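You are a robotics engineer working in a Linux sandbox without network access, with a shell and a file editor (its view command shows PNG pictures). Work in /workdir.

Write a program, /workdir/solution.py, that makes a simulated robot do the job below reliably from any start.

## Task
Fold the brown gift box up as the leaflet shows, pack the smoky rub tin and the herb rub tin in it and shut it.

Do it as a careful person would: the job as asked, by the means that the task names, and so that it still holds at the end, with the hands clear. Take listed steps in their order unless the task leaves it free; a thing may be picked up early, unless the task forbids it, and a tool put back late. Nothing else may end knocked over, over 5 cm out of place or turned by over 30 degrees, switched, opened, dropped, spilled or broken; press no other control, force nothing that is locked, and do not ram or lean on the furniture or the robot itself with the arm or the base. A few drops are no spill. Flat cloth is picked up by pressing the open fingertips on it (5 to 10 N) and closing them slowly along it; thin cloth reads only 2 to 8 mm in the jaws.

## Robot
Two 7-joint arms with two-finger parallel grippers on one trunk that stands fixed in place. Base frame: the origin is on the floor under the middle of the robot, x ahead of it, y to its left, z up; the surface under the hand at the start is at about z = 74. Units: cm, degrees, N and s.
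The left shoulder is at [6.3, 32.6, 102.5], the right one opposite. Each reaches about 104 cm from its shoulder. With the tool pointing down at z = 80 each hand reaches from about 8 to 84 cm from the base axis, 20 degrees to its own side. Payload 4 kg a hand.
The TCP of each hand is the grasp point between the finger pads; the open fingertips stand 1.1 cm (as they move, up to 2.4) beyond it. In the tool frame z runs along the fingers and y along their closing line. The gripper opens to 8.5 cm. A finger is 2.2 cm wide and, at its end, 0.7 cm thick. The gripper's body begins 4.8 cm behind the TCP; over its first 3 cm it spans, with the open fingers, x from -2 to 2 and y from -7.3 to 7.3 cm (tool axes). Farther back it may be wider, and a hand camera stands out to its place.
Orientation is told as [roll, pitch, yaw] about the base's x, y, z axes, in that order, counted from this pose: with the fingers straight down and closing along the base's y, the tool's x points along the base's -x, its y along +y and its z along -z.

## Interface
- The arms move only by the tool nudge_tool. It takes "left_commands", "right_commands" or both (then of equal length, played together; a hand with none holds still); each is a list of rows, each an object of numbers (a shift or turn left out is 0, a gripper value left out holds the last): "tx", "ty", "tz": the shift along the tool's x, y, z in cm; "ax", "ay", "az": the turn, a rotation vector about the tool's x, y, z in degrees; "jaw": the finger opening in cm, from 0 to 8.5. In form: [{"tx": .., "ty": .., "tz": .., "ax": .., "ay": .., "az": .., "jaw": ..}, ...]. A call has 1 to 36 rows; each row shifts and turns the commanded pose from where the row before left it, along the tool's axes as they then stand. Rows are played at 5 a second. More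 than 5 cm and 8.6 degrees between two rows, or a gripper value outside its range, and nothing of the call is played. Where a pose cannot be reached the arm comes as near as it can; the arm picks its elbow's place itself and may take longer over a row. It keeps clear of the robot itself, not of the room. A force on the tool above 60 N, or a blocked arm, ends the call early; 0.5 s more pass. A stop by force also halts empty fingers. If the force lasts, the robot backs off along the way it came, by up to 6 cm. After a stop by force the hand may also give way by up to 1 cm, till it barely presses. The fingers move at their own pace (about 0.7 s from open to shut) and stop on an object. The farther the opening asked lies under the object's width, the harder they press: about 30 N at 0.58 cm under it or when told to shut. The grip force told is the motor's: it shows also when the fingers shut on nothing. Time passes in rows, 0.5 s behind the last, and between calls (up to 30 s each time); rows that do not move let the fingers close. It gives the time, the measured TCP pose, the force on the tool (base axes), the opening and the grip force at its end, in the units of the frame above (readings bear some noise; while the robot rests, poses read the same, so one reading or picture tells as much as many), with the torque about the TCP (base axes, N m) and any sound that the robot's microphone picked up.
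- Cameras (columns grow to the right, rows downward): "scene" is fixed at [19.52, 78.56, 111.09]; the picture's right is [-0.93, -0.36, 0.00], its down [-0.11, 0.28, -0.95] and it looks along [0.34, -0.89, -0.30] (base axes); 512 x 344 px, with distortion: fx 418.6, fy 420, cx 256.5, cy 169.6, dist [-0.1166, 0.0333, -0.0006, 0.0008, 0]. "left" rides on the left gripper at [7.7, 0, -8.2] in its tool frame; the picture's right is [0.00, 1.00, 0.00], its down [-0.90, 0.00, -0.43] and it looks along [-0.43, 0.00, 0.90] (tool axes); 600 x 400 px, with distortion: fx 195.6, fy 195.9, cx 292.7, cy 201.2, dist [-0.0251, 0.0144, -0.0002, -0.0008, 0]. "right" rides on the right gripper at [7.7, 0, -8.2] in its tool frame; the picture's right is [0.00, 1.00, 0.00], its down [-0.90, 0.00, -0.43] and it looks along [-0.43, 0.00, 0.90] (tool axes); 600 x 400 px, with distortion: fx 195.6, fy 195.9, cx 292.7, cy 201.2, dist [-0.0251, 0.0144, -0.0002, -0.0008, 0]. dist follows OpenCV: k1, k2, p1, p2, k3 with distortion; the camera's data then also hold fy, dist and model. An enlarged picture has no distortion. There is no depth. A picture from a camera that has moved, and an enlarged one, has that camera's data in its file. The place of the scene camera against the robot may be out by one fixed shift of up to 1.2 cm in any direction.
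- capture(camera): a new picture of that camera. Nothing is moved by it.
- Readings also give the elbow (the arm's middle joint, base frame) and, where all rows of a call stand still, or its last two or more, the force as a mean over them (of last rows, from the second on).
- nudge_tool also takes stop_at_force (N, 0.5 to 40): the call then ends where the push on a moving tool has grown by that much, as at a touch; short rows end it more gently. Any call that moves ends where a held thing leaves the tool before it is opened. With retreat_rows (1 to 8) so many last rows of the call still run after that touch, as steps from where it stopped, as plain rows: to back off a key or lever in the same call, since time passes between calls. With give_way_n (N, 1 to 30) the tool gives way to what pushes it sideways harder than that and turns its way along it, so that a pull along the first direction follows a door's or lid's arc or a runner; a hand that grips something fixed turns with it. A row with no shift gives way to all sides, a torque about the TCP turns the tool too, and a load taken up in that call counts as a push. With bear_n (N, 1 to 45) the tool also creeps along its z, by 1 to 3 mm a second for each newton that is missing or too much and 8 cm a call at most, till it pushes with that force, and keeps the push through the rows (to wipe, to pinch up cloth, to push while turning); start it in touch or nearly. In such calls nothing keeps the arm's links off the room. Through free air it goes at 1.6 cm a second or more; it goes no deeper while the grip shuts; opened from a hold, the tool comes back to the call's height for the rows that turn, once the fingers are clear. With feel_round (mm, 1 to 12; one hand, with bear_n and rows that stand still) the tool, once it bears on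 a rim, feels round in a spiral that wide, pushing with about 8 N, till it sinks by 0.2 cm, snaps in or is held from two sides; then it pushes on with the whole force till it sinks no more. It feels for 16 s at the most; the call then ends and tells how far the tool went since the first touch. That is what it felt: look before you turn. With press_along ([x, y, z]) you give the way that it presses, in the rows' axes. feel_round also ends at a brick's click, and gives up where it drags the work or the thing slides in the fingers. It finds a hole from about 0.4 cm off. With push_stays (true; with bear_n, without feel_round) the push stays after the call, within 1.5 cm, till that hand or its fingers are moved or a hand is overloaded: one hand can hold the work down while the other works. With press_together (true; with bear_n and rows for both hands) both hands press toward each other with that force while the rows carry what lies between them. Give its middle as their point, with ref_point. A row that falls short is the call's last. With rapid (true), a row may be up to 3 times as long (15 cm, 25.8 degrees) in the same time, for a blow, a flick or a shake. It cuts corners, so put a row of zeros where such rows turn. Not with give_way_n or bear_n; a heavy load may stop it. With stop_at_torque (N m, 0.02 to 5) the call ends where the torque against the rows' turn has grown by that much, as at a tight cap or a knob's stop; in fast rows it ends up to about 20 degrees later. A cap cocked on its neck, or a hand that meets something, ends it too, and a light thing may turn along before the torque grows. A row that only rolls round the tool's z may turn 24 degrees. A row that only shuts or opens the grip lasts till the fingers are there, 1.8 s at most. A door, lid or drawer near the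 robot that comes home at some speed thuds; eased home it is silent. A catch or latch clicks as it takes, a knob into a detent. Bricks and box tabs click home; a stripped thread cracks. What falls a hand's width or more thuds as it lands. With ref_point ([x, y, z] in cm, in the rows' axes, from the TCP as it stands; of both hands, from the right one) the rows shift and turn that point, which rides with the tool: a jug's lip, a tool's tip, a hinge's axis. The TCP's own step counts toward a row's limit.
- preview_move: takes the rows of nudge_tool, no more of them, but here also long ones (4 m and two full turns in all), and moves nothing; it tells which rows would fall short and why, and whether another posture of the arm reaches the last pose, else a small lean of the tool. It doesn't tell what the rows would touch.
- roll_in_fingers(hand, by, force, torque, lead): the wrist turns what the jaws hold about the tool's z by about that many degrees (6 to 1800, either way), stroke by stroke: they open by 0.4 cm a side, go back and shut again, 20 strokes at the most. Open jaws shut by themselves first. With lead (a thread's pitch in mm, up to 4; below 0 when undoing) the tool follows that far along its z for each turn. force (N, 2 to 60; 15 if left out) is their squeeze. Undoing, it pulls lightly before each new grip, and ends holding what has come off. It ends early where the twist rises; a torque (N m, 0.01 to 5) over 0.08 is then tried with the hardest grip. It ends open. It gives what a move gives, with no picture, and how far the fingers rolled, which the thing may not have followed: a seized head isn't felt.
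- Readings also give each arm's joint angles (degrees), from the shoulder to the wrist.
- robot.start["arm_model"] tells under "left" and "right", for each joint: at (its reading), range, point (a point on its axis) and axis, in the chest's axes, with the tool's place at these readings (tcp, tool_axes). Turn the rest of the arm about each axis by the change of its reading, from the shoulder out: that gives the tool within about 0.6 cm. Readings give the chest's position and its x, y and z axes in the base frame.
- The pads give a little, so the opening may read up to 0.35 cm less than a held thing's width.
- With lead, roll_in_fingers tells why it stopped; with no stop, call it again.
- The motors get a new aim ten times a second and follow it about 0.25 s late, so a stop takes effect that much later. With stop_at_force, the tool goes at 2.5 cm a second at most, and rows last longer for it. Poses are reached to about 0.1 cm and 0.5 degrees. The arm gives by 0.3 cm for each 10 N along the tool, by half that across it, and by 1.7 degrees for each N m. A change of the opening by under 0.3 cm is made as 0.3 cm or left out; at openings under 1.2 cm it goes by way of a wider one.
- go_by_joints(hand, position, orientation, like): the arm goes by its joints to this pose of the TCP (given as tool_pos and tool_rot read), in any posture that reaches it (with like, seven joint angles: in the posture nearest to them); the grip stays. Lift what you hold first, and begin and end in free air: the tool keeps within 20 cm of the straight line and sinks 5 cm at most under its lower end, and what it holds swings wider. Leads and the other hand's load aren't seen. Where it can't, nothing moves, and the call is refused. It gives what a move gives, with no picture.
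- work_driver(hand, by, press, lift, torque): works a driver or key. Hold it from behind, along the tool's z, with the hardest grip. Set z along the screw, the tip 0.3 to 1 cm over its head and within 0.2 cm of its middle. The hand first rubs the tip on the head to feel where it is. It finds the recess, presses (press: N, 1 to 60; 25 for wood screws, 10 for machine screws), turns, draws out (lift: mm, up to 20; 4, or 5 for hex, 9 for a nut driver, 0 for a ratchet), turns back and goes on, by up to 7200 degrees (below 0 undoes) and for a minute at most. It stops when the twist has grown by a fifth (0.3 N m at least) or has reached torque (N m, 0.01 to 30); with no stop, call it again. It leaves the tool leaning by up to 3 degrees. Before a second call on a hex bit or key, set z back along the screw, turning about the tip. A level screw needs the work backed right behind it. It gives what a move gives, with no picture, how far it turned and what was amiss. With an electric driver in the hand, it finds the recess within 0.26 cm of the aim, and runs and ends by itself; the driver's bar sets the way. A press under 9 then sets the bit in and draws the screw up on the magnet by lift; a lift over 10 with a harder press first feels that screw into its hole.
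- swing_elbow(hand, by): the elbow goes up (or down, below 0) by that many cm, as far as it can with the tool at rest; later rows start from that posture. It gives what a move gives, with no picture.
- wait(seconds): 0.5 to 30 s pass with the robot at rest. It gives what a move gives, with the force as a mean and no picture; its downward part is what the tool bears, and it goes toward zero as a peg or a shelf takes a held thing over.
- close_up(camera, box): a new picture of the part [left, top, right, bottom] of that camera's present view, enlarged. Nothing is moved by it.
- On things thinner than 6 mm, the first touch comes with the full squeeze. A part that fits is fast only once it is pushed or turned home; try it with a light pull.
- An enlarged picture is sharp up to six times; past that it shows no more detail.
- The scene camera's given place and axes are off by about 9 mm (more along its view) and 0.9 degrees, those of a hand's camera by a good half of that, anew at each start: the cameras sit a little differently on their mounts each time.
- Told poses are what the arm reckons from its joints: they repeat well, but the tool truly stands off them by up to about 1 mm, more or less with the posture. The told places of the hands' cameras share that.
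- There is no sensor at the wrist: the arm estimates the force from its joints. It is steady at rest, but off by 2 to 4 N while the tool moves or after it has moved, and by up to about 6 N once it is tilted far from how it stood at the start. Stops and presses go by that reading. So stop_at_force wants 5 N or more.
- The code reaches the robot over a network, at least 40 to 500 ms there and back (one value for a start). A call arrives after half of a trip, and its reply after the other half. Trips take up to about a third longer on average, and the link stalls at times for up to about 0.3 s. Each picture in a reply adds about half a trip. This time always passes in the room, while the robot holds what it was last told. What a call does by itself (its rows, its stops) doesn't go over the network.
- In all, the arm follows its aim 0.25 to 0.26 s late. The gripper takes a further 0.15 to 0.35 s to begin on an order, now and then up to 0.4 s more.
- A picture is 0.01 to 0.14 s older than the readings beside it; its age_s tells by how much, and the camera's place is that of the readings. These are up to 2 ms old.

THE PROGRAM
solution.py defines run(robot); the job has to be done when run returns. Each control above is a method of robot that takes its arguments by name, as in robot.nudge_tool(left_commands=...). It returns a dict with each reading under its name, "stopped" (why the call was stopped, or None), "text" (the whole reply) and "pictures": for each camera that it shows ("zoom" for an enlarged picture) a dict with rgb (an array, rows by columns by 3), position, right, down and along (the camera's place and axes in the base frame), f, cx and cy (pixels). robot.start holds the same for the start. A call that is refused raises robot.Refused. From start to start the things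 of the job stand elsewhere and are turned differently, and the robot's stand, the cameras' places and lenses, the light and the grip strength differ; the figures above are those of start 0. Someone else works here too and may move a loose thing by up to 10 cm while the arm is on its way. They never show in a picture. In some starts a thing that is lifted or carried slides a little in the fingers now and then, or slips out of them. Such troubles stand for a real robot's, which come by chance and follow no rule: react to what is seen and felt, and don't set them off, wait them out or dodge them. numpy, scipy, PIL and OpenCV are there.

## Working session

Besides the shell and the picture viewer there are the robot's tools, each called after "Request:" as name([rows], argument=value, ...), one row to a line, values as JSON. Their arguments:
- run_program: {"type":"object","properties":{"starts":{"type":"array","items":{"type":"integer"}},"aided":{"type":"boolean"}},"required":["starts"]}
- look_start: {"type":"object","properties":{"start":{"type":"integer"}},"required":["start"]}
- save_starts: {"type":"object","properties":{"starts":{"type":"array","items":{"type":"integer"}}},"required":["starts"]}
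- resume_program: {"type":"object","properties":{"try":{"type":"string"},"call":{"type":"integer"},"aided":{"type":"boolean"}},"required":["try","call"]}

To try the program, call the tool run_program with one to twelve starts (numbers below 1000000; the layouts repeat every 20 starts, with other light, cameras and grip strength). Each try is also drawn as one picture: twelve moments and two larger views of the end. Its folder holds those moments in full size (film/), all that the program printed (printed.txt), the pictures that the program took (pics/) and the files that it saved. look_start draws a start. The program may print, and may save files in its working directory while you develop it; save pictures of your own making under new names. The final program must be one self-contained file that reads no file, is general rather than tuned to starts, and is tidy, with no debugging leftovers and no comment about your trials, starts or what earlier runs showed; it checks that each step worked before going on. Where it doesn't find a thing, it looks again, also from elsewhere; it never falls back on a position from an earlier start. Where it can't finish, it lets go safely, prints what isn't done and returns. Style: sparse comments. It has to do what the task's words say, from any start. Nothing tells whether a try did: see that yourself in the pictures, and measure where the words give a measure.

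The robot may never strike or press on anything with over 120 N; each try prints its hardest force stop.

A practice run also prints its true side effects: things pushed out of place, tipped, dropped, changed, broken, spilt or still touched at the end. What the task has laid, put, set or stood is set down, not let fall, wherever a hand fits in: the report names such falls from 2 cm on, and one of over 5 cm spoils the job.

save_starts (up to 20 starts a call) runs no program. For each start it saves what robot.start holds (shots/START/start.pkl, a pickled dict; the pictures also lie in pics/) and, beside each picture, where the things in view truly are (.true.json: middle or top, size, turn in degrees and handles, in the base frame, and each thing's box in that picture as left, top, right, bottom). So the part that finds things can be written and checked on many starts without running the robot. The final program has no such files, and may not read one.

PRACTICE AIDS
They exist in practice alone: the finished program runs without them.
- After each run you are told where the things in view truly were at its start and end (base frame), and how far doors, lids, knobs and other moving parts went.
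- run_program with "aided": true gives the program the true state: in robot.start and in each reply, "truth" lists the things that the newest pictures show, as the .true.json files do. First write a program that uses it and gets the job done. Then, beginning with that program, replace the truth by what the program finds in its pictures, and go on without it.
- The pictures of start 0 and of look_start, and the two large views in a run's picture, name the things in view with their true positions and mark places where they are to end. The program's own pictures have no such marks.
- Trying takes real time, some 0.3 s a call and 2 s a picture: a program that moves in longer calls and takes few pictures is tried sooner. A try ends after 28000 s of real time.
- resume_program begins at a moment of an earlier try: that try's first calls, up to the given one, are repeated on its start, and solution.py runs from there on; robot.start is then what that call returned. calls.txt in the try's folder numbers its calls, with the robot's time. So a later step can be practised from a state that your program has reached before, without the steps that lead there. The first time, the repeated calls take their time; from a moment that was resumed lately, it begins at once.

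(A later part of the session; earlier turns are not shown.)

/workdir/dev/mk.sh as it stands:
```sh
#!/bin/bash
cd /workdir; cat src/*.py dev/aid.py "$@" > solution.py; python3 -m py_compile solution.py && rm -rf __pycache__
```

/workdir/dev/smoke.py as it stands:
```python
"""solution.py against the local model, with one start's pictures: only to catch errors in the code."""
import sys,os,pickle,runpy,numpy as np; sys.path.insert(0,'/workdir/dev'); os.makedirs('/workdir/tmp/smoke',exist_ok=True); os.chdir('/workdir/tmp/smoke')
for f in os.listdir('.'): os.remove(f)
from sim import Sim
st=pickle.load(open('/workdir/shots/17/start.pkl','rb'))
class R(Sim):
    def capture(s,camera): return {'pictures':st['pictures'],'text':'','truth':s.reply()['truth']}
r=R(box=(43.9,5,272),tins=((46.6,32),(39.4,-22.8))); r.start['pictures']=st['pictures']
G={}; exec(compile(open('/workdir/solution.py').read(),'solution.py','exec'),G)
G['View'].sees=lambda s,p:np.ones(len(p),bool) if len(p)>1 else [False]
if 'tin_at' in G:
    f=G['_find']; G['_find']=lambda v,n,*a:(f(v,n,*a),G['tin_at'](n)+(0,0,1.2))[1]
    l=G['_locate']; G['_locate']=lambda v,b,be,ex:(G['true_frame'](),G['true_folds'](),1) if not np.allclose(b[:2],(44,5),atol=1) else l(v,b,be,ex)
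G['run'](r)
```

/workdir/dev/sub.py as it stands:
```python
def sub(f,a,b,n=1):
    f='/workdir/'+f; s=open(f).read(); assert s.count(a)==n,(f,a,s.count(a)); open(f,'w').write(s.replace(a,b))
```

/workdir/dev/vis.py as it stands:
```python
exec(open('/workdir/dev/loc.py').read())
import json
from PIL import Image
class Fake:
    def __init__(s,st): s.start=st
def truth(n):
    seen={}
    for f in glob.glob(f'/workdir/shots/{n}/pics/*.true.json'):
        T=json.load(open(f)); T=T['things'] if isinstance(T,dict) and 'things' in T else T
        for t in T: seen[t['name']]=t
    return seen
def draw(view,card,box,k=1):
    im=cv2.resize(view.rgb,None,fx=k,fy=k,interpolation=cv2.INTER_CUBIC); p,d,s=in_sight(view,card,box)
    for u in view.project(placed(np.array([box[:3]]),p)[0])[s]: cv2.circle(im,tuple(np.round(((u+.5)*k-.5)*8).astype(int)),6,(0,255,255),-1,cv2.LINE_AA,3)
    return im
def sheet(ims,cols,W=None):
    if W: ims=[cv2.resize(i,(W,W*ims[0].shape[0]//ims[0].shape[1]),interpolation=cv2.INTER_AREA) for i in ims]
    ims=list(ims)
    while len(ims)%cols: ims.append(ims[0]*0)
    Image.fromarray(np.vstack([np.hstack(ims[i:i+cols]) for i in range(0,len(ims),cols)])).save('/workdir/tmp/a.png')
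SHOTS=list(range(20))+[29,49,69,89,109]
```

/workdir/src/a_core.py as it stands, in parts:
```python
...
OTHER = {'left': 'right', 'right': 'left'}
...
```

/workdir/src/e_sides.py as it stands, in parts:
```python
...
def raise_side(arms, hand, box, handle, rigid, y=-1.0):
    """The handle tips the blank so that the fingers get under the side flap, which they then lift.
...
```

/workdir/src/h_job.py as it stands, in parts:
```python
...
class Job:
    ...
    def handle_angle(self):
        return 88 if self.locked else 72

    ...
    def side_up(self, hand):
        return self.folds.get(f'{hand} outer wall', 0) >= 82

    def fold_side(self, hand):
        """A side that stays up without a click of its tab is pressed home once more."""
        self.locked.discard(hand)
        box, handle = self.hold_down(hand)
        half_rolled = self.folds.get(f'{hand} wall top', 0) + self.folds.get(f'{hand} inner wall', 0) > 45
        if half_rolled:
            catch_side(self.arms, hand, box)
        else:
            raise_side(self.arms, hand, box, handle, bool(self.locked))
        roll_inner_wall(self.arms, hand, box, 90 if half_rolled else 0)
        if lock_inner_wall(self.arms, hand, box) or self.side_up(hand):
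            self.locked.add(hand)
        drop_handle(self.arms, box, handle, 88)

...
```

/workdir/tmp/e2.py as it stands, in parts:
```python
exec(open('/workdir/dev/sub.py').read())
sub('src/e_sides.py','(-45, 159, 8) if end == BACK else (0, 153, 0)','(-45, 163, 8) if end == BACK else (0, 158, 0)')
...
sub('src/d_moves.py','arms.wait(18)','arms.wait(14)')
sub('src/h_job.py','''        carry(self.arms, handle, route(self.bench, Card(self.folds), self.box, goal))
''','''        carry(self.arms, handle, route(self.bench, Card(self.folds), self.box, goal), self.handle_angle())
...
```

```bash
cd /workdir; cat > tmp/e3.py <<'EOF'
exec(open('/workdir/dev/sub.py').read())
sub('src/h_job.py',"return 88 if self.locked else 72","return max(self.folds['front wall'], 72)")
sub('src/h_job.py',"raise_side(self.arms, hand, box, handle, bool(self.locked))","raise_side(self.arms, hand, box, handle, self.side_up(OTHER[hand]))")
EOF
python3 tmp/e3.py; export OMP_NUM_THREADS=1; (python3 dev/dry.py 0 1 2 3 5 7 14 15 > tmp/dry.txt 2>&1 &) ; timeout 500 python3 dev/fake.py 2 2>&1 | cut -c1-150 | grep -i "foldear\|lock\|END\|PRINT\|Trace\|Error\|Trying\|not done" | head -50; cat tmp/dry.txt
```

```text
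foldear1 222s  L:w0.33 R:F-2,0,6  | Rcoupler:BW=0
foldear2 226s LBE=58 L:w0.10  | Rcoupler:BW=1 Lfollower:LBE=1 Lpad2:LBE=1 Lpad:LBE=2
foldear3 230s LBE=149 box(48.5,-2.1,0.0) -91 t0  | Lpad:LBE=2 Rcoupler:BW=2
foldear4 240s BW=85 LBE=78  | Lpad:LBE=3
foldear1 246s   | 
foldear2 250s LFE=54  | Lpad:LFE=2 Lfollower:LFE=1
foldear3 252s LFE=154 L:w0.25  | Lpad:LFE=3
foldear4 262s LFE=79  | Lpad:LFE=2
foldear1 300s  L:F0,0,3  | 
foldear2 304s RBE=50  | Rpad2:RBE=2 Rpad:RBE=2
foldear3 307s BW=76 RBE=154  | Rpad:RBE=5
foldear4 318s BW=92 RBE=81 R:w0.11  | Rpad:RBE=3
foldear1 322s   | 
foldear2 326s RFE=55  | Rpad:RFE=3
foldear3 329s RFE=154 R:w0.41  | Rpad:RFE=4 Rfollower:RFE=5
foldear4 339s RFE=80 R:w0.30  | Rfollower:RFE=3 Rpad:RFE=1
lockinnewall1 389s RIW=83 R:w2.60  | Rpad:ROW=1 Rpad:RIW=2 Rpad2:ROW=1
lockinnewall2 392s ROW=89 RWT=63 RIW=116 LOW=3 box(48.1,-2.2,0.6) -90 t4 R:F-1,1,-6 w0.92  | Rpad2:ROW=8 Rpad:RIW=5 Rpad:ROW=13 Rpad2:RIW=16
lockinnewall3 394s RWT=80 RIW=101 LOW=-0 box(48.0,-2.0,0.0) -90 t0 R:F1,0,22 e0.9  | Rpad:ROW=13 Rpad2:ROW=13 Rpad:RIW=8 Rpad2:RIW=14
lockinnewall4 395s RWT=102 RIW=79 R:e1.0 click | Rpad:ROW=8 Rpad2:ROW=16 Rpad:RIW=8 Rpad2:RIW=13
lockinnewall5 397s RWT=90 RIW=88 R:F0,0,0 w2.74 click | Rpad:ROW=8 Rpad2:ROW=15 Rpad:RIW=7 Rpad2:RIW=17
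lockinnewall6 398s  R:w2.86 click | 
lockinnewall1 446s LIW=60 L:w2.59  | Lpad:LIW=2
lockinnewall2 449s LWT=83 LIW=97 box(48.1,-1.8,0.6) -90 t4 L:F-1,-1,-6 w0.96  | Lpad:LOW=12 Lpad:LIW=6 Lpad2:LOW=11 Lpad2:LIW=17
lockinnewall3 451s LWT=102 LIW=79 box(48.1,-2.0,0.0) -90 t0 L:F1,0,21 e0.9 click | Lpad:LOW=12 Lpad2:LOW=18 Lpad:LIW=8 Lpad2:LIW=16
lockinnewall4 453s LWT=92 LIW=86 L:F0,0,0 w2.73 click | Lpad:LOW=7 Lpad2:LOW=18 Lpad:LIW=8 Lpad2:LIW=13
lockinnewall5 454s  L:w2.86 click | 
bendtuck1 629s L=-25 TF=110 box(46.4,-20.0,0.0) -48 t0 R:F3,2,9  | Rpad:TF=13 Rpad2:TF=15
bendtuck2 635s L=58 TF=26 RLW=88 LLW=88 L:w0.44 R:F1,1,1  | Rpad:TF=13 Rpad2:TF=15
bendtuck3 638s L=27 TF=54 RLW=83 LLW=83 box(46.2,-20.2,0.0) -49 t0 L:w0.65 R:w2.83  | Rpad:TF=7 Rpad2:TF=12
bendtuck4 639s  L:w0.09  | 
END FW=83 BW=91 L=92 TF=87 ROW=89 RWT=90 RIW=89 RFE=90 RBE=90 RLW=90 LOW=89 LWT=91 LIW=87 LFE=90 LBE=90 LLW=90 box(46.3,-20.3,0.0) -48 t0
0 830s sw13 ('l', [44, 4], [48, -2], [46, -21], 'r') 
1 804s sw9 ('l', [46, 6], [48, -2], [46, -21], 'r') 
2 786s sw9 ('l', [44, 4], [48, -2], [46, -21], 'r') 
3 815s sw9 ('r', [44, -4], [48, -2], [46, -21], 'r') travel<fold_ear lq7 -6.6, fold_ear lq7 -11.3, rise<travel lq7 -4.4
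5 789s sw9 ('r', [44, -4], [48, -2], [46, -21], 'r') 
7 822s sw11 ('l', [44, 4], [48, -2], [46, -21], 'r') 
14 845s sw13 ('r', [44, -4], [48, 2], [46, 21], 'l') travel<lift_front ARM -5.3, lift_front_wall ARM -1.5, travel<fold_ear lq7 -3.3, fold_ear lq7 -7.0
15 754s sw9 ('l', [46, 4], [48, 0], [46, 21], 'l') 
```

```bash
cd /workdir; dev/mk.sh; export OMP_NUM_THREADS=1; timeout 400 python3 dev/smoke.py 2>&1 | tail -5; tail -3 tmp/smoke/log.txt | cut -c1-200; grep -c . tmp/smoke/log.txt; grep -n "Traceback\|Error" tmp/smoke/log.txt
```

```text
Trying again: the box has been moved
Trying again: the box has been moved
Trying again: the box has been moved
Trying again: the box has been moved
Not done, from folding the back wall on: it did not work in several tries
== look q1.00 0cpu 183s err 0.00 0.00 0.0 
PRINT Not done, from folding the back wall on: it did not work in several tries
END FW=66 box(44.3,-4.0,0.0) -12 t0
47
```

Request:
run_program(starts=[164,166,168,169,170,171,172,173,176,177,178,179], aided=true)

```text
start 164: the program ran to its end; ended at 867 s after 363 calls; force stops 0; side effects: none; picture: runs/040_start164/film.png
truly, at the start (base frame, cm): brown gift box middle [45.7, -3.9, 74.1], turned -39.0 degrees; smoky rub tin middle [49.5, 32.0, 75.2], turned -106.0 degrees; brown gift box inside top [46.0, -3.6, 74.3], turned -39.0 degrees; herb rub tin middle [33.4, -27.2, 75.2], turned 70.0 degrees; brown gift box right front ear middle [48.7, -16.4, 74.1], turned to -0.0 degrees (shut 90.0, open 0.0); brown gift box left lid wing middle [48.6, 14.0, 74.1], turned to 0.0 degrees (shut 90.0, open 0.0); brown gift box right wall top middle [56.7, -12.9, 74.1], turned to -0.0 degrees (shut 90.0, open 0.0); brown gift box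 tuck flap middle [60.4, 13.8, 74.1], turned to -0.0 degrees (shut 90.0, open 0.0); brown gift box right inner wall middle [59.0, -14.8, 74.1], turned to -0.0 degrees (shut 90.0, open 0.0); brown gift box right outer wall middle [54.3, -11.0, 74.1], turned to -0.0 degrees (shut 90.0, open 0.0); brown gift box lid middle [55.7, 8.2, 74.1], turned to -0.0 degrees (shut 90.0, open 0.0); brown gift box left back ear middle [42.8, 8.6, 74.1], turned to 0.0 degrees (shut 90.0, open 0.0); brown gift box front wall middle [40.7, -10.0, 74.1], turned to 0.0 degrees (shut 90.0, open 0.0); brown gift box back wall middle [50.8, 2.2, 74.1], turned to -0.0 degrees (shut 90.0, open 0.0); brown gift box right lid wing middle [62.8, 2.4, 74.1], turned to 0.0 degrees (shut 90.0, open 0.0); brown gift box right back ear middle [58.5, -4.4, 74.1], turned to 0.0 degrees (shut 90.0, open 0.0)
truly, at the end (base frame, cm): brown gift box middle [46.1, -20.6, 74.1], turned -44.0 degrees; brown gift box right wall top middle [51.9, -26.2, 79.7], turned to 83.9 degrees (shut 90.0, open 0.0); brown gift box right lid wing middle [51.4, -25.6, 77.4], turned to 88.9 degrees (shut 90.0, open 0.0); brown gift box right outer wall middle [52.1, -26.4, 76.9], turned to 89.5 degrees (shut 90.0, open 0.0); brown gift box right inner wall middle [51.6, -25.9, 77.1], turned to 95.3 degrees (shut 90.0, open 0.0); brown gift box lid middle [46.2, -20.6, 79.4], turned to 91.3 degrees (shut 90.0, open 0.0); brown gift box front wall middle [42.5, -24.3, 76.9], turned to 89.1 degrees (shut 90.0, open 0.0); brown gift box tuck flap middle [42.7, -24.1, 76.8], turned to 88.2 degrees (shut 90.0, open 0.0); brown gift box left wall top middle [40.4, -15.0, 79.7], turned to 83.1 degrees (shut 90.0, open 0.0);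 brown gift box left lid wing middle [41.0, -15.5, 77.4], turned to 88.9 degrees (shut 90.0, open 0.0); brown gift box back wall middle [49.7, -17.0, 76.9], turned to 91.4 degrees (shut 90.0, open 0.0); brown gift box left outer wall middle [40.2, -14.8, 76.9], turned to 89.5 degrees (shut 90.0, open 0.0); brown gift box left inner wall middle [40.7, -15.3, 77.1], turned to 96.1 degrees (shut 90.0, open 0.0); gift box leaflet middle [82.1, 4.4, 87.3], turned -78.0 degrees
truly, parts that move: brown gift box right front ear turns from 90 (shut) to 0 (open) degrees: -0 at the start, -0.1 to 156.8 on the way, 89.4 at the end; brown gift box left lid wing turns from 90 (shut) to 0 (open) degrees: 0 at the start, 0 to 167.7 on the way, 88.9 at the end; brown gift box right wall top turns from 90 (shut) to 0 (open) degrees: -0 at the start, -0 to 92.4 on the way, 83.9 at the end; brown gift box tuck flap turns from 90 (shut) to 0 (open) degrees: -0 at the start, -5.9 to 113.6 on the way, 88.2 at the end; brown gift box right inner wall turns from 90 (shut) to 0 (open) degrees: -0 at the start, -0 to 108.8 on the way, 95.3 at the end; brown gift box right outer wall turns from 90 (shut) to 0 (open) degrees: -0 at the start, -0 to 90.7 on the way, 89.5 at the end; brown gift box lid turns from 90 (shut) to 0 (open) degrees: -0 at the start, -65.8 to 91.3 on the way, 91.3 at the end; brown gift box left back ear turns from 90 (shut) to 0 (open) degrees: 0 at the start, -78.8 to 153.3 on the way, 89.5 at the end

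start 166: the program ran to its end; ended at 848 s after 371 calls; force stops 0; side effects: none; picture: runs/040_start166/film.png
truly, at the start (base frame, cm): brown gift box middle [42.4, 0.7, 74.1], turned -156.0 degrees; smoky rub tin middle [29.0, 25.5, 75.2], turned -139.0 degrees; brown gift box inside top [42.6, 0.3, 74.3], turned -156.0 degrees; herb rub tin middle [28.9, -21.4, 75.2], turned -61.0 degrees; brown gift box tuck flap middle [52.0, -20.2, 74.1], turned to -0.0 degrees (shut 90.0, open 0.0); brown gift box lid middle [48.9, -13.5, 74.1], turned to -0.0 degrees (shut 90.0, open 0.0); brown gift box left lid wing middle [57.3, -9.8, 74.1], turned to 0.0 degrees (shut 90.0, open 0.0); brown gift box right lid wing middle [40.6, -17.4, 74.1], turned to 0.0 degrees (shut 90.0, open 0.0); brown gift box back wall middle [45.7, -6.5, 74.1], turned to -0.0 degrees (shut 90.0, open 0.0); brown gift box left back ear middle [55.0, -2.1, 74.1], turned to 0.0 degrees (shut 90.0, open 0.0); brown gift box right back ear middle [36.3, -10.6, 74.1], turned to 0.0 degrees (shut 90.0, open 0.0); brown gift box left front ear middle [48.5, 12.0, 74.1], turned to -0.0 degrees (shut 90.0, open 0.0); gift box leaflet middle [77.5, -9.9, 87.3], turned -85.0 degrees; brown gift box left outer wall middle [52.6, 5.3, 74.1], turned to -0.0 degrees (shut 90.0, open 0.0); brown gift box right outer wall middle [32.3, -3.9, 74.1], turned to -0.0 degrees (shut 90.0, open 0.0); brown gift box front wall middle [39.2, 7.9, 74.1], turned to 0.0 degrees (shut 90.0, open 0.0)
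truly, at the end (base frame, cm): brown gift box middle [45.9, -20.6, 74.1], turned -43.0 degrees; brown gift box right wall top middle [51.7, -26.1, 79.7], turned to 81.3 degrees (shut 90.0, open 0.0); brown gift box right lid wing middle [51.2, -25.5, 77.4], turned to 88.9 degrees (shut 90.0, open 0.0); brown gift box right inner wall middle [51.5, -25.8, 77.1], turned to 97.9 degrees (shut 90.0, open 0.0); brown gift box right outer wall middle [52.0, -26.3, 76.9], turned to 89.6 degrees (shut 90.0, open 0.0); brown gift box lid middle [45.9, -20.5, 79.4], turned to 91.4 degrees (shut 90.0, open 0.0); brown gift box front wall middle [42.3, -24.3, 76.9], turned to 89.2 degrees (shut 90.0, open 0.0); brown gift box tuck flap middle [42.6, -24.1, 76.8], turned to 88.1 degrees (shut 90.0, open 0.0); brown gift box left wall top middle [40.1, -15.1, 79.7], turned to 81.3 degrees (shut 90.0, open 0.0); brown gift box left lid wing middle [40.7, -15.6, 77.4], turned to 88.9 degrees (shut 90.0, open 0.0); brown gift box back wall middle [49.4, -16.9, 76.9], turned to 91.2 degrees (shut 90.0, open 0.0); brown gift box left inner wall middle [40.3, -15.3, 77.1], turned to 97.8 degrees (shut 90.0, open 0.0); brown gift box left outer wall middle [39.8, -14.8, 76.9], turned to 89.6 degrees (shut 90.0, open 0.0); gift box leaflet middle [77.5, -9.9, 87.3], turned -85.0 degrees
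truly, parts that move: brown gift box tuck flap turns from 90 (shut) to 0 (open) degrees: -0 at the start, -7 to 112.8 on the way, 88.1 at the end; brown gift box lid turns from 90 (shut) to 0 (open) degrees: -0 at the start, -65.7 to 91.4 on the way, 91.4 at the end; brown gift box left lid wing turns from 90 (shut) to 0 (open) degrees: 0 at the start, 0 to 172 on the way, 88.9 at the end; brown gift box right lid wing turns from 90 (shut) to 0 (open) degrees: 0 at the start, 0 to 172 on the way, 88.9 at the end; brown gift box back wall turns from 90 (shut) to 0 (open) degrees: -0 at the start, -0 to 163.7 on the way, 91.2 at the end; brown gift box left back ear turns from 90 (shut) to 0 (open) degrees: 0 at the start, -78.8 to 161 on the way, 89.5 at the end; brown gift box right back ear turns from 90 (shut) to 0 (open) degrees: 0 at the start, -78.8 to 160.8 on the way, 89.5 at the end; brown gift box left front ear turns from 90 (shut) to 0 (open) degrees: -0 at the start, -0.1 to 157.7 on the way, 89.4 at the end

start 168: the program ran to its end; ended at 969 s after 375 calls; force stops 0; side effects: none; picture: runs/040_start168/film.png
truly, at the start (base frame, cm): brown gift box middle [38.4, 4.8, 74.1], turned -27.0 degrees; smoky rub tin middle [33.9, 31.5, 75.2], turned -169.0 degrees; brown gift box inside top [38.6, 5.2, 74.3], turned -27.0 degrees; herb rub tin middle [27.4, -25.0, 75.2], turned -62.0 degrees; brown gift box tuck flap middle [48.9, 25.3, 74.1], turned to -0.0 degrees (shut 90.0, open 0.0); brown gift box lid middle [45.5, 18.8, 74.1], turned to -0.0 degrees (shut 90.0, open 0.0); brown gift box right lid wing middle [53.7, 14.6, 74.1], turned to 0.0 degrees (shut 90.0, open 0.0); brown gift box left lid wing middle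 [37.4, 23.0, 74.1], turned to 0.0 degrees (shut 90.0, open 0.0); brown gift box back wall middle [42.0, 11.9, 74.1], turned to -0.0 degrees (shut 90.0, open 0.0); brown gift box right back ear middle [51.1, 7.1, 74.1], turned to 0.0 degrees (shut 90.0, open 0.0); brown gift box right front ear middle [44.0, -6.7, 74.1], turned to -0.0 degrees (shut 90.0, open 0.0); brown gift box left back ear middle [32.8, 16.4, 74.1], turned to 0.0 degrees (shut 90.0, open 0.0); brown gift box front wall middle [34.9, -2.2, 74.1], turned to 0.0 degrees (shut 90.0, open 0.0); brown gift box right wall top middle [51.1, -1.6, 74.1], turned to -0.0 degrees (shut 90.0, open 0.0); brown gift box right outer wall middle [48.3, -0.2, 74.1], turned to -0.0 degrees (shut 90.0, open 0.0); brown gift box right inner wall middle [53.7, -3.0, 74.1], turned to -0.0 degrees (shut 90.0, open 0.0)
truly, at the end (base frame, cm): brown gift box right wall top middle [52.0, -26.0, 79.7], turned to 82.8 degrees (shut 90.0, open 0.0); brown gift box right lid wing middle [51.5, -25.4, 77.4], turned to 89.3 degrees (shut 90.0, open 0.0); brown gift box right outer wall middle [52.2, -26.2, 76.9], turned to 89.5 degrees (shut 90.0, open 0.0); brown gift box right inner wall middle [51.7, -25.7, 77.1], turned to 96.4 degrees (shut 90.0, open 0.0); brown gift box lid middle [46.1, -20.6, 79.4], turned to 91.4 degrees (shut 90.0, open 0.0); brown gift box front wall middle [42.6, -24.5, 76.9], turned to 89.2 degrees (shut 90.0, open 0.0); brown gift box tuck flap middle [42.8, -24.2, 76.8], turned to 88.2 degrees (shut 90.0, open 0.0); brown gift box left wall top middle [40.1, -15.2, 79.7], turned to 81.6 degrees (shut 90.0, open 0.0); brown gift box back wall middle [49.4, -16.8, 76.9], turned to 91.3 degrees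 (shut 90.0, open 0.0); brown gift box left lid wing middle [40.7, -15.7, 77.4], turned to 88.9 degrees (shut 90.0, open 0.0); brown gift box left inner wall middle [40.3, -15.5, 77.1], turned to 97.5 degrees (shut 90.0, open 0.0); brown gift box left outer wall middle [39.8, -15.0, 76.9], turned to 89.5 degrees (shut 90.0, open 0.0); gift box leaflet middle [81.3, 4.4, 87.3], turned -98.0 degrees
truly, parts that move: brown gift box tuck flap turns from 90 (shut) to 0 (open) degrees: -0 at the start, -5.3 to 112.2 on the way, 88.2 at the end; brown gift box lid turns from 90 (shut) to 0 (open) degrees: -0 at the start, -66 to 91.4 on the way, 91.4 at the end; brown gift box right lid wing turns from 90 (shut) to 0 (open) degrees: 0 at the start, 0 to 172 on the way, 89.3 at the end; brown gift box left lid wing turns from 90 (shut) to 0 (open) degrees: 0 at the start, 0 to 171.5 on the way, 88.9 at the end; brown gift box back wall turns from 90 (shut) to 0 (open) degrees: -0 at the start, -0 to 164.1 on the way, 91.3 at the end; brown gift box right back ear turns from 90 (shut) to 0 (open) degrees: 0 at the start, -78.8 to 153.2 on the way, 89.5 at the end; brown gift box right front ear turns from 90 (shut) to 0 (open) degrees: -0 at the start, -0.2 to 161.7 on the way, 89.5 at the end; brown gift box left back ear turns from 90 (shut) to 0 (open) degrees: 0 at the start, -78.8 to 154.9 on the way, 89.5 at the end

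start 169: the program ran to its end; ended at 860 s after 363 calls; force stops 0; side effects: none; picture: runs/040_start169/film.png
truly, at the start (base frame, cm): brown gift box middle [43.1, -1.8, 74.1], turned 179.0 degrees; smoky rub tin middle [55.9, 13.4, 75.2], turned 132.0 degrees; brown gift box inside top [43.1, -2.2, 74.3], turned 179.0 degrees; herb rub tin middle [40.1, -45.0, 75.2], turned -117.0 degrees; brown gift box left front ear middle [53.5, 5.7, 74.1], turned to -0.0 degrees (shut 90.0, open 0.0); brown gift box front wall middle [43.2, 6.0, 74.1], turned to 0.0 degrees (shut 90.0, open 0.0); brown gift box tuck flap middle [42.6, -24.8, 74.1], turned to -0.0 degrees (shut 90.0, open 0.0); brown gift box left outer wall middle [54.2, -2.1, 74.1], turned to -0.0 degrees (shut 90.0, open 0.0); brown gift box left lid wing middle [52.0, -17.7, 74.1], turned to 0.0 degrees (shut 90.0, open 0.0); brown gift box left wall top middle [57.3, -2.1, 74.1], turned to -0.0 degrees (shut 90.0, open 0.0); brown gift box left inner wall middle [60.3, -2.2, 74.1], turned to -0.0 degrees (shut 90.0, open 0.0); brown gift box right front ear middle [33.0, 6.1, 74.1], turned to -0.0 degrees (shut 90.0, open 0.0); brown gift box lid middle [42.8, -17.5, 74.1], turned to -0.0 degrees (shut 90.0, open 0.0); brown gift box right outer wall middle [32.0, -1.6, 74.1], turned to -0.0 degrees (shut 90.0, open 0.0); brown gift box left back ear middle [53.2, -9.8, 74.1], turned to 0.0 degrees (shut 90.0, open 0.0); brown gift box right lid wing middle [33.6, -17.4, 74.1], turned to 0.0 degrees (shut 90.0, open 0.0)
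truly, at the end (base frame, cm): brown gift box right wall top middle [51.4, -26.2, 79.7], turned to 82.9 degrees (shut 90.0, open 0.0); brown gift box right lid wing middle [50.9, -25.6, 77.4], turned to 88.9 degrees (shut 90.0, open 0.0); brown gift box right outer wall middle [51.7, -26.4, 76.9], turned to 89.5 degrees (shut 90.0, open 0.0); brown gift box right inner wall middle [51.2, -25.9, 77.1], turned to 96.3 degrees (shut 90.0, open 0.0); brown gift box lid middle [45.7, -20.6, 79.4], turned to 91.3 degrees (shut 90.0, open 0.0); brown gift box front wall middle [42.0, -24.4, 76.9], turned to 89.1 degrees (shut 90.0, open 0.0); brown gift box tuck flap middle [42.3, -24.2, 76.8], turned to 88.2 degrees (shut 90.0, open 0.0); brown gift box left wall top middle [39.9, -15.1, 79.7], turned to 82.5 degrees (shut 90.0, open 0.0); brown gift box left lid wing middle [40.5, -15.6, 77.4], turned to 88.9 degrees (shut 90.0, open 0.0); brown gift box back wall middle [49.2, -17.0, 76.9], turned to 91.3 degrees (shut 90.0, open 0.0); brown gift box left inner wall middle [40.1, -15.3, 77.1], turned to 96.6 degrees (shut 90.0, open 0.0); brown gift box left outer wall middle [39.6, -14.8, 76.9], turned to 89.5 degrees (shut 90.0, open 0.0); gift box leaflet middle [85.0, -22.5, 87.3], turned -95.0 degrees
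truly, parts that move: brown gift box left front ear turns from 90 (shut) to 0 (open) degrees: -0 at the start, -0.2 to 162.1 on the way, 89.4 at the end; brown gift box front wall turns from 90 (shut) to 0 (open) degrees: 0 at the start, 0 to 122.9 on the way, 89.1 at the end; brown gift box tuck flap turns from 90 (shut) to 0 (open) degrees: -0 at the start, -5.7 to 113.5 on the way, 88.2 at the end; brown gift box left outer wall turns from 90 (shut) to 0 (open) degrees: -0 at the start, -0 to 90.4 on the way, 89.5 at the end; brown gift box left lid wing turns from 90 (shut) to 0 (open) degrees: 0 at the start, 0 to 172 on the way, 88.9 at the end; brown gift box left wall top turns from 90 (shut) to 0 (open) degrees: -0 at the start, -0 to 99 on the way, 82.5 at the end; brown gift box left inner wall turns from 90 (shut) to 0 (open) degrees: -0 at the start, -0 to 110.6 on the way, 96.6 at the end; brown gift box right front ear turns from 90 (shut) to 0 (open) degrees: -0 at the start, -0 to 156 on the way, 89.4 at the end

start 170: the program ran to its end; ended at 1006 s after 383 calls; force stops 0; side effects: none; picture: runs/040_start170/film.png
truly, at the start (base frame, cm): brown gift box middle [43.7, -10.2, 74.1], turned -110.0 degrees; smoky rub tin middle [55.2, 18.1, 75.2], turned -141.0 degrees; brown gift box inside top [44.0, -10.3, 74.3], turned -110.0 degrees; herb rub tin middle [38.4, -33.7, 75.2], turned 175.0 degrees; brown gift box right back ear middle [47.4, -22.5, 74.1], turned to 0.0 degrees (shut 90.0, open 0.0); brown gift box right lid wing middle [55.2, -24.2, 74.1], turned to 0.0 degrees (shut 90.0, open 0.0); brown gift box right inner wall middle [37.7, -26.3, 74.1], turned to -0.0 degrees (shut 90.0, open 0.0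); brown gift box right wall top middle [38.8, -23.5, 74.1], turned to -0.0 degrees (shut 90.0, open 0.0); brown gift box right outer wall middle [39.8, -20.6, 74.1], turned to -0.0 degrees (shut 90.0, open 0.0); brown gift box left inner wall middle [49.6, 5.9, 74.1], turned to -0.0 degrees (shut 90.0, open 0.0); brown gift box left wall top middle [48.5, 3.1, 74.1], turned to -0.0 degrees (shut 90.0, open 0.0); brown gift box lid middle [58.3, -15.6, 74.1], turned to -0.0 degrees (shut 90.0, open 0.0); brown gift box left outer wall middle [47.5, 0.2, 74.1], turned to -0.0 degrees (shut 90.0, open 0.0); brown gift box back wall middle [51.1, -12.9, 74.1], turned to -0.0 degrees (shut 90.0, open 0.0); brown gift box left back ear middle [54.5, -3.3, 74.1], turned to 0.0 degrees (shut 90.0, open 0.0); gift box leaflet middle [77.9, -0.1, 87.3], turned -83.0 degrees
truly, at the end (base frame, cm): brown gift box right wall top middle [52.0, -26.3, 79.7], turned to 80.1 degrees (shut 90.0, open 0.0); brown gift box right lid wing middle [51.5, -25.7, 77.4], turned to 88.9 degrees (shut 90.0, open 0.0); brown gift box right inner wall middle [51.7, -26.1, 77.1], turned to 99.0 degrees (shut 90.0, open 0.0); brown gift box right outer wall middle [52.3, -26.5, 76.9], turned to 89.6 degrees (shut 90.0, open 0.0); brown gift box lid middle [46.0, -21.0, 79.4], turned to 91.4 degrees (shut 90.0, open 0.0); brown gift box front wall middle [42.6, -24.9, 76.9], turned to 89.3 degrees (shut 90.0, open 0.0); brown gift box tuck flap middle [42.8, -24.7, 76.8], turned to 88.1 degrees (shut 90.0, open 0.0); brown gift box left wall top middle [40.0, -15.7, 79.7], turned to 81.6 degrees (shut 90.0, open 0.0); brown gift box back wall middle [49.4, -17.2, 76.9], turned to 91.2 degrees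 (shut 90.0, open 0.0); brown gift box left lid wing middle [40.6, -16.2, 77.4], turned to 88.9 degrees (shut 90.0, open 0.0); brown gift box left inner wall middle [40.3, -16.0, 77.1], turned to 97.5 degrees (shut 90.0, open 0.0); brown gift box left outer wall middle [39.7, -15.5, 76.9], turned to 89.5 degrees (shut 90.0, open 0.0); gift box leaflet middle [77.9, -0.1, 87.3], turned -83.0 degrees
truly, parts that move: brown gift box right back ear turns from 90 (shut) to 0 (open) degrees: 0 at the start, -78.8 to 158.1 on the way, 89.5 at the end; brown gift box right lid wing turns from 90 (shut) to 0 (open) degrees: 0 at the start, 0 to 171.6 on the way, 88.9 at the end; brown gift box right inner wall turns from 90 (shut) to 0 (open) degrees: -0 at the start, -0 to 110.1 on the way, 99 at the end; brown gift box right wall top turns from 90 (shut) to 0 (open) degrees: -0 at the start, -0 to 90.1 on the way, 80.1 at the end; brown gift box right outer wall turns from 90 (shut) to 0 (open) degrees: -0 at the start, -0 to 90.7 on the way, 89.6 at the end; brown gift box left inner wall turns from 90 (shut) to 0 (open) degrees: -0 at the start, -0 to 109.2 on the way, 97.5 at the end; brown gift box left wall top turns from 90 (shut) to 0 (open) degrees: -0 at the start, -0 to 99 on the way, 81.6 at the end; brown gift box lid turns from 90 (shut) to 0 (open) degrees: -0 at the start, -65.4 to 91.5 on the way, 91.4 at the end

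start 171: the program ran to its end; ended at 962 s after 382 calls; force stops 0; side effects: none; picture: runs/040_start171/film.png
truly, at the start (base frame, cm): brown gift box middle [41.8, -0.5, 74.1], turned -92.0 degrees; smoky rub tin middle [57.6, 23.5, 75.2], turned -143.0 degrees; brown gift box inside top [42.2, -0.5, 74.3], turned -92.0 degrees; herb rub tin middle [62.5, -29.0, 75.2], turned 69.0 degrees; brown gift box right inner wall middle [41.3, -17.6, 74.1], turned to -0.0 degrees (shut 90.0, open 0.0); brown gift box right back ear middle [49.3, -10.9, 74.1], turned to 0.0 degrees (shut 90.0, open 0.0); brown gift box right wall top middle [41.4, -14.6, 74.1], turned to -0.0 degrees (shut 90.0, open 0.0); brown gift box right outer wall middle [41.5, -11.6, 74.1], turned to -0.0 degrees (shut 90.0, open 0.0); brown gift box right lid wing middle [57.2, -10.2, 74.1], turned to 0.0 degrees (shut 90.0, open 0.0); brown gift box left inner wall middle [42.4, 16.7, 74.1], turned to -0.0 degrees (shut 90.0, open 0.0); brown gift box left wall top middle [42.3, 13.7, 74.1], turned to -0.0 degrees (shut 90.0, open 0.0); brown gift box left back ear middle [49.9, 9.5, 74.1], turned to 0.0 degrees (shut 90.0, open 0.0); brown gift box left outer wall middle [42.2, 10.6, 74.1], turned to -0.0 degrees (shut 90.0, open 0.0); brown gift box left lid wing middle [57.8, 8.2, 74.1], turned to 0.0 degrees (shut 90.0, open 0.0); brown gift box right front ear middle [33.7, -10.4, 74.1], turned to -0.0 degrees (shut 90.0, open 0.0); brown gift box back wall middle [49.7, -0.7, 74.1], turned to -0.0 degrees (shut 90.0, open 0.0)
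truly, at the end (base frame, cm): brown gift box middle [46.0, -21.0, 74.1], turned -42.0 degrees; brown gift box right wall top middle [51.9, -26.4, 79.7], turned to 81.3 degrees (shut 90.0, open 0.0); brown gift box right lid wing middle [51.4, -25.8, 77.4], turned to 88.9 degrees (shut 90.0, open 0.0); brown gift box right inner wall middle [51.6, -26.1, 77.1], turned to 97.8 degrees (shut 90.0, open 0.0); brown gift box right outer wall middle [52.2, -26.6, 76.9], turned to 89.6 degrees (shut 90.0, open 0.0); brown gift box lid middle [46.0, -20.9, 79.4], turned to 91.5 degrees (shut 90.0, open 0.0); brown gift box front wall middle [42.5, -24.8, 76.9], turned to 89.3 degrees (shut 90.0, open 0.0); brown gift box tuck flap middle [42.7, -24.6, 76.8], turned to 88.0 degrees (shut 90.0, open 0.0); brown gift box left wall top middle [40.1, -15.6, 79.7], turned to 80.5 degrees (shut 90.0, open 0.0); brown gift box left lid wing middle [40.7, -16.0, 77.4], turned to 88.9 degrees (shut 90.0, open 0.0); brown gift box back wall middle [49.4, -17.2, 76.9], turned to 91.2 degrees (shut 90.0, open 0.0); brown gift box left inner wall middle [40.3, -15.8, 77.1], turned to 98.6 degrees (shut 90.0, open 0.0); brown gift box left outer wall middle [39.8, -15.4, 76.9], turned to 89.6 degrees (shut 90.0, open 0.0)
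truly, parts that move: brown gift box right inner wall turns from 90 (shut) to 0 (open) degrees: -0 at the start, -0.1 to 112.1 on the way, 97.8 at the end; brown gift box right back ear turns from 90 (shut) to 0 (open) degrees: 0 at the start, -78.8 to 156.9 on the way, 89.5 at the end; brown gift box right wall top turns from 90 (shut) to 0 (open) degrees: -0 at the start, -0 to 91 on the way, 81.3 at the end; brown gift box right outer wall turns from 90 (shut) to 0 (open) degrees: -0 at the start, -0 to 90.5 on the way, 89.6 at the end; brown gift box right lid wing turns from 90 (shut) to 0 (open) degrees: 0 at the start, 0 to 172 on the way, 88.9 at the end; brown gift box left inner wall turns from 90 (shut) to 0 (open) degrees: -0 at the start, -0.1 to 111.1 on the way, 98.6 at the end; brown gift box left wall top turns from 90 (shut) to 0 (open) degrees: -0 at the start, -0.1 to 99 on the way, 80.5 at the end; brown gift box left back ear turns from 90 (shut) to 0 (open) degrees: 0 at the start, -78.8 to 159.2 on the way, 89.5 at the end
Trying again: the card is not in the left hand

start 172: the program ran to its end; ended at 952 s after 378 calls; force stops 0; side effects: none; picture: runs/040_start172/film.png
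truly, at the start (base frame, cm): brown gift box middle [49.8, 5.0, 74.1], turned -15.0 degrees; smoky rub tin middle [44.5, 33.3, 75.2], turned -65.0 degrees; brown gift box inside top [49.9, 5.4, 74.3], turned -15.0 degrees; herb rub tin middle [43.2, -19.2, 75.2], turned 67.0 degrees; brown gift box tuck flap middle [55.6, 27.3, 74.1], turned to -0.0 degrees (shut 90.0, open 0.0); brown gift box lid middle [53.7, 20.2, 74.1], turned to -0.0 degrees (shut 90.0, open 0.0); brown gift box left lid wing middle [44.8, 22.5, 74.1], turned to 0.0 degrees (shut 90.0, open 0.0); brown gift box right lid wing middle [62.6, 17.9, 74.1], turned to 0.0 degrees (shut 90.0, open 0.0); brown gift box right front ear middle [57.7, -5.1, 74.1], turned to -0.0 degrees (shut 90.0, open 0.0); brown gift box back wall middle [51.8, 12.7, 74.1], turned to -0.0 degrees (shut 90.0, open 0.0); brown gift box front wall middle [47.8, -2.6, 74.1], turned to 0.0 degrees (shut 90.0, open 0.0); brown gift box left back ear middle [41.8, 15.1, 74.1], turned to 0.0 degrees (shut 90.0, open 0.0); brown gift box right back ear middle [61.6, 10.0, 74.1], turned to 0.0 degrees (shut 90.0, open 0.0); brown gift box right outer wall middle [60.5, 2.2, 74.1], turned to -0.0 degrees (shut 90.0, open 0.0); brown gift box left front ear middle [37.9, 0.1, 74.1], turned to -0.0 degrees (shut 90.0, open 0.0); brown gift box right wall top middle [63.5, 1.5, 74.1], turned to -0.0 degrees (shut 90.0, open 0.0)
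truly, at the end (base frame, cm): brown gift box middle [45.9, -20.8, 74.1], turned -43.0 degrees; brown gift box right wall top middle [51.8, -26.2, 79.7], turned to 80.0 degrees (shut 90.0, open 0.0); brown gift box right front ear middle [49.8, -28.4, 76.8], turned to 89.5 degrees (shut 90.0, open 0.0); brown gift box right lid wing middle [51.3, -25.6, 77.4], turned to 89.7 degrees (shut 90.0, open 0.0); brown gift box right inner wall middle [51.5, -26.0, 77.1], turned to 99.1 degrees (shut 90.0, open 0.0); brown gift box right outer wall middle [52.1, -26.4, 76.9], turned to 89.6 degrees (shut 90.0, open 0.0); brown gift box lid middle [46.0, -20.7, 79.4], turned to 91.4 degrees (shut 90.0, open 0.0); brown gift box front wall middle [42.4, -24.6, 76.9], turned to 89.2 degrees (shut 90.0, open 0.0); brown gift box tuck flap middle [42.6, -24.4, 76.8], turned to 88.2 degrees (shut 90.0, open 0.0); brown gift box left wall top middle [40.0, -15.3, 79.7], turned to 81.0 degrees (shut 90.0, open 0.0); brown gift box left lid wing middle [40.7, -15.8, 77.4], turned to 88.9 degrees (shut 90.0, open 0.0); brown gift box back wall middle [49.4, -17.0, 76.9], turned to 91.3 degrees (shut 90.0, open 0.0); brown gift box left inner wall middle [40.3, -15.6, 77.1], turned to 98.1 degrees (shut 90.0, open 0.0); brown gift box left outer wall middle [39.8, -15.1, 76.9], turned to 89.6 degrees (shut 90.0, open 0.0); gift box leaflet middle [81.0, 13.9, 87.3], turned -77.0 degrees
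truly, parts that move: brown gift box tuck flap turns from 90 (shut) to 0 (open) degrees: -0 at the start, -7.6 to 113.8 on the way, 88.2 at the end; brown gift box lid turns from 90 (shut) to 0 (open) degrees: -0 at the start, -64.9 to 91.4 on the way, 91.4 at the end; brown gift box left lid wing turns from 90 (shut) to 0 (open) degrees: 0 at the start, 0 to 172 on the way, 88.9 at the end; brown gift box right lid wing turns from 90 (shut) to 0 (open) degrees: 0 at the start, 0 to 172 on the way, 89.7 at the end; brown gift box right front ear turns from 90 (shut) to 0 (open) degrees: -0 at the start, -0.1 to 155.8 on the way, 89.5 at the end; brown gift box back wall turns from 90 (shut) to 0 (open) degrees: -0 at the start, -0 to 163.9 on the way, 91.3 at the end; brown gift box front wall turns from 90 (shut) to 0 (open) degrees: 0 at the start, 0 to 123.3 on the way, 89.2 at the end; brown gift box left back ear turns from 90 (shut) to 0 (open) degrees: 0 at the start, -78.8 to 151.6 on the way, 89.5 at the end

start 173: the program ran to its end; ended at 874 s after 375 calls; force stops 0; side effects: none; picture: runs/040_start173/film.png
truly, at the start (base frame, cm): brown gift box middle [37.8, 0.3, 74.1], turned -161.0 degrees; smoky rub tin middle [37.7, 16.8, 75.2], turned -68.0 degrees; brown gift box inside top [37.9, -0.1, 74.3], turned -161.0 degrees; herb rub tin middle [29.2, -41.2, 75.2], turned -3.0 degrees; brown gift box left front ear middle [44.9, 10.9, 74.1], turned to -0.0 degrees (shut 90.0, open 0.0); brown gift box left inner wall middle [54.0, 5.9, 74.1], turned to -0.0 degrees (shut 90.0, open 0.0); brown gift box left wall top middle [51.2, 4.9, 74.1], turned to -0.0 degrees (shut 90.0, open 0.0); brown gift box left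 outer wall middle [48.2, 3.9, 74.1], turned to -0.0 degrees (shut 90.0, open 0.0); brown gift box tuck flap middle [45.3, -21.5, 74.1], turned to -0.0 degrees (shut 90.0, open 0.0); gift box leaflet middle [71.7, -4.2, 87.3], turned -93.0 degrees; brown gift box left back ear middle [50.0, -3.7, 74.1], turned to 0.0 degrees (shut 90.0, open 0.0); brown gift box front wall middle [35.2, 7.7, 74.1], turned to 0.0 degrees (shut 90.0, open 0.0); brown gift box lid middle [42.9, -14.5, 74.1], turned to -0.0 degrees (shut 90.0, open 0.0); brown gift box left lid wing middle [51.6, -11.6, 74.1], turned to 0.0 degrees (shut 90.0, open 0.0); brown gift box right lid wing middle [34.2, -17.6, 74.1], turned to 0.0 degrees (shut 90.0, open 0.0); brown gift box back wall middle [40.3, -7.2, 74.1], turned to -0.0 degrees (shut 90.0, open 0.0)
truly, at the end (base frame, cm): brown gift box right wall top middle [51.5, -20.2, 79.7], turned to 79.5 degrees (shut 90.0, open 0.0); brown gift box right lid wing middle [51.0, -19.6, 77.4], turned to 88.9 degrees (shut 90.0, open 0.0); brown gift box right inner wall middle [51.2, -20.0, 77.1], turned to 99.7 degrees (shut 90.0, open 0.0); brown gift box right outer wall middle [51.7, -20.5, 76.9], turned to 89.6 degrees (shut 90.0, open 0.0); brown gift box lid middle [45.8, -14.6, 79.4], turned to 91.4 degrees (shut 90.0, open 0.0); brown gift box front wall middle [42.1, -18.3, 76.9], turned to 89.1 degrees (shut 90.0, open 0.0); brown gift box left wall top middle [40.0, -9.0, 79.7], turned to 83.7 degrees (shut 90.0, open 0.0); brown gift box left lid wing middle [40.6, -9.5, 77.4], turned to 88.9 degrees (shut 90.0, open 0.0); brown gift box left outer wall middle [39.8, -8.8, 76.9], turned to 89.5 degrees (shut 90.0, open 0.0); brown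 gift box left inner wall middle [40.3, -9.3, 77.1], turned to 95.5 degrees (shut 90.0, open 0.0); brown gift box back wall middle [49.3, -11.0, 76.9], turned to 91.3 degrees (shut 90.0, open 0.0); gift box leaflet middle [74.1, -3.5, 87.3], turned -95.0 degrees
truly, parts that move: brown gift box left front ear turns from 90 (shut) to 0 (open) degrees: -0 at the start, -0 to 159.6 on the way, 89.4 at the end; brown gift box left inner wall turns from 90 (shut) to 0 (open) degrees: -0 at the start, -0 to 110.7 on the way, 95.5 at the end; brown gift box left wall top turns from 90 (shut) to 0 (open) degrees: -0 at the start, -0 to 99.1 on the way, 83.7 at the end; brown gift box left outer wall turns from 90 (shut) to 0 (open) degrees: -0 at the start, -1.1 to 90.4 on the way, 89.5 at the end; brown gift box tuck flap turns from 90 (shut) to 0 (open) degrees: -0 at the start, -6.9 to 112.4 on the way, 88.2 at the end; brown gift box left back ear turns from 90 (shut) to 0 (open) degrees: 0 at the start, -78.8 to 155 on the way, 89.5 at the end; brown gift box front wall turns from 90 (shut) to 0 (open) degrees: 0 at the start, 0 to 123.6 on the way, 89.1 at the end; brown gift box lid turns from 90 (shut) to 0 (open) degrees: -0 at the start, -64.9 to 91.4 on the way, 91.4 at the end

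start 176: the program ran to its end; ended at 878 s after 377 calls; force stops 0; side effects: none; picture: runs/040_start176/film.png
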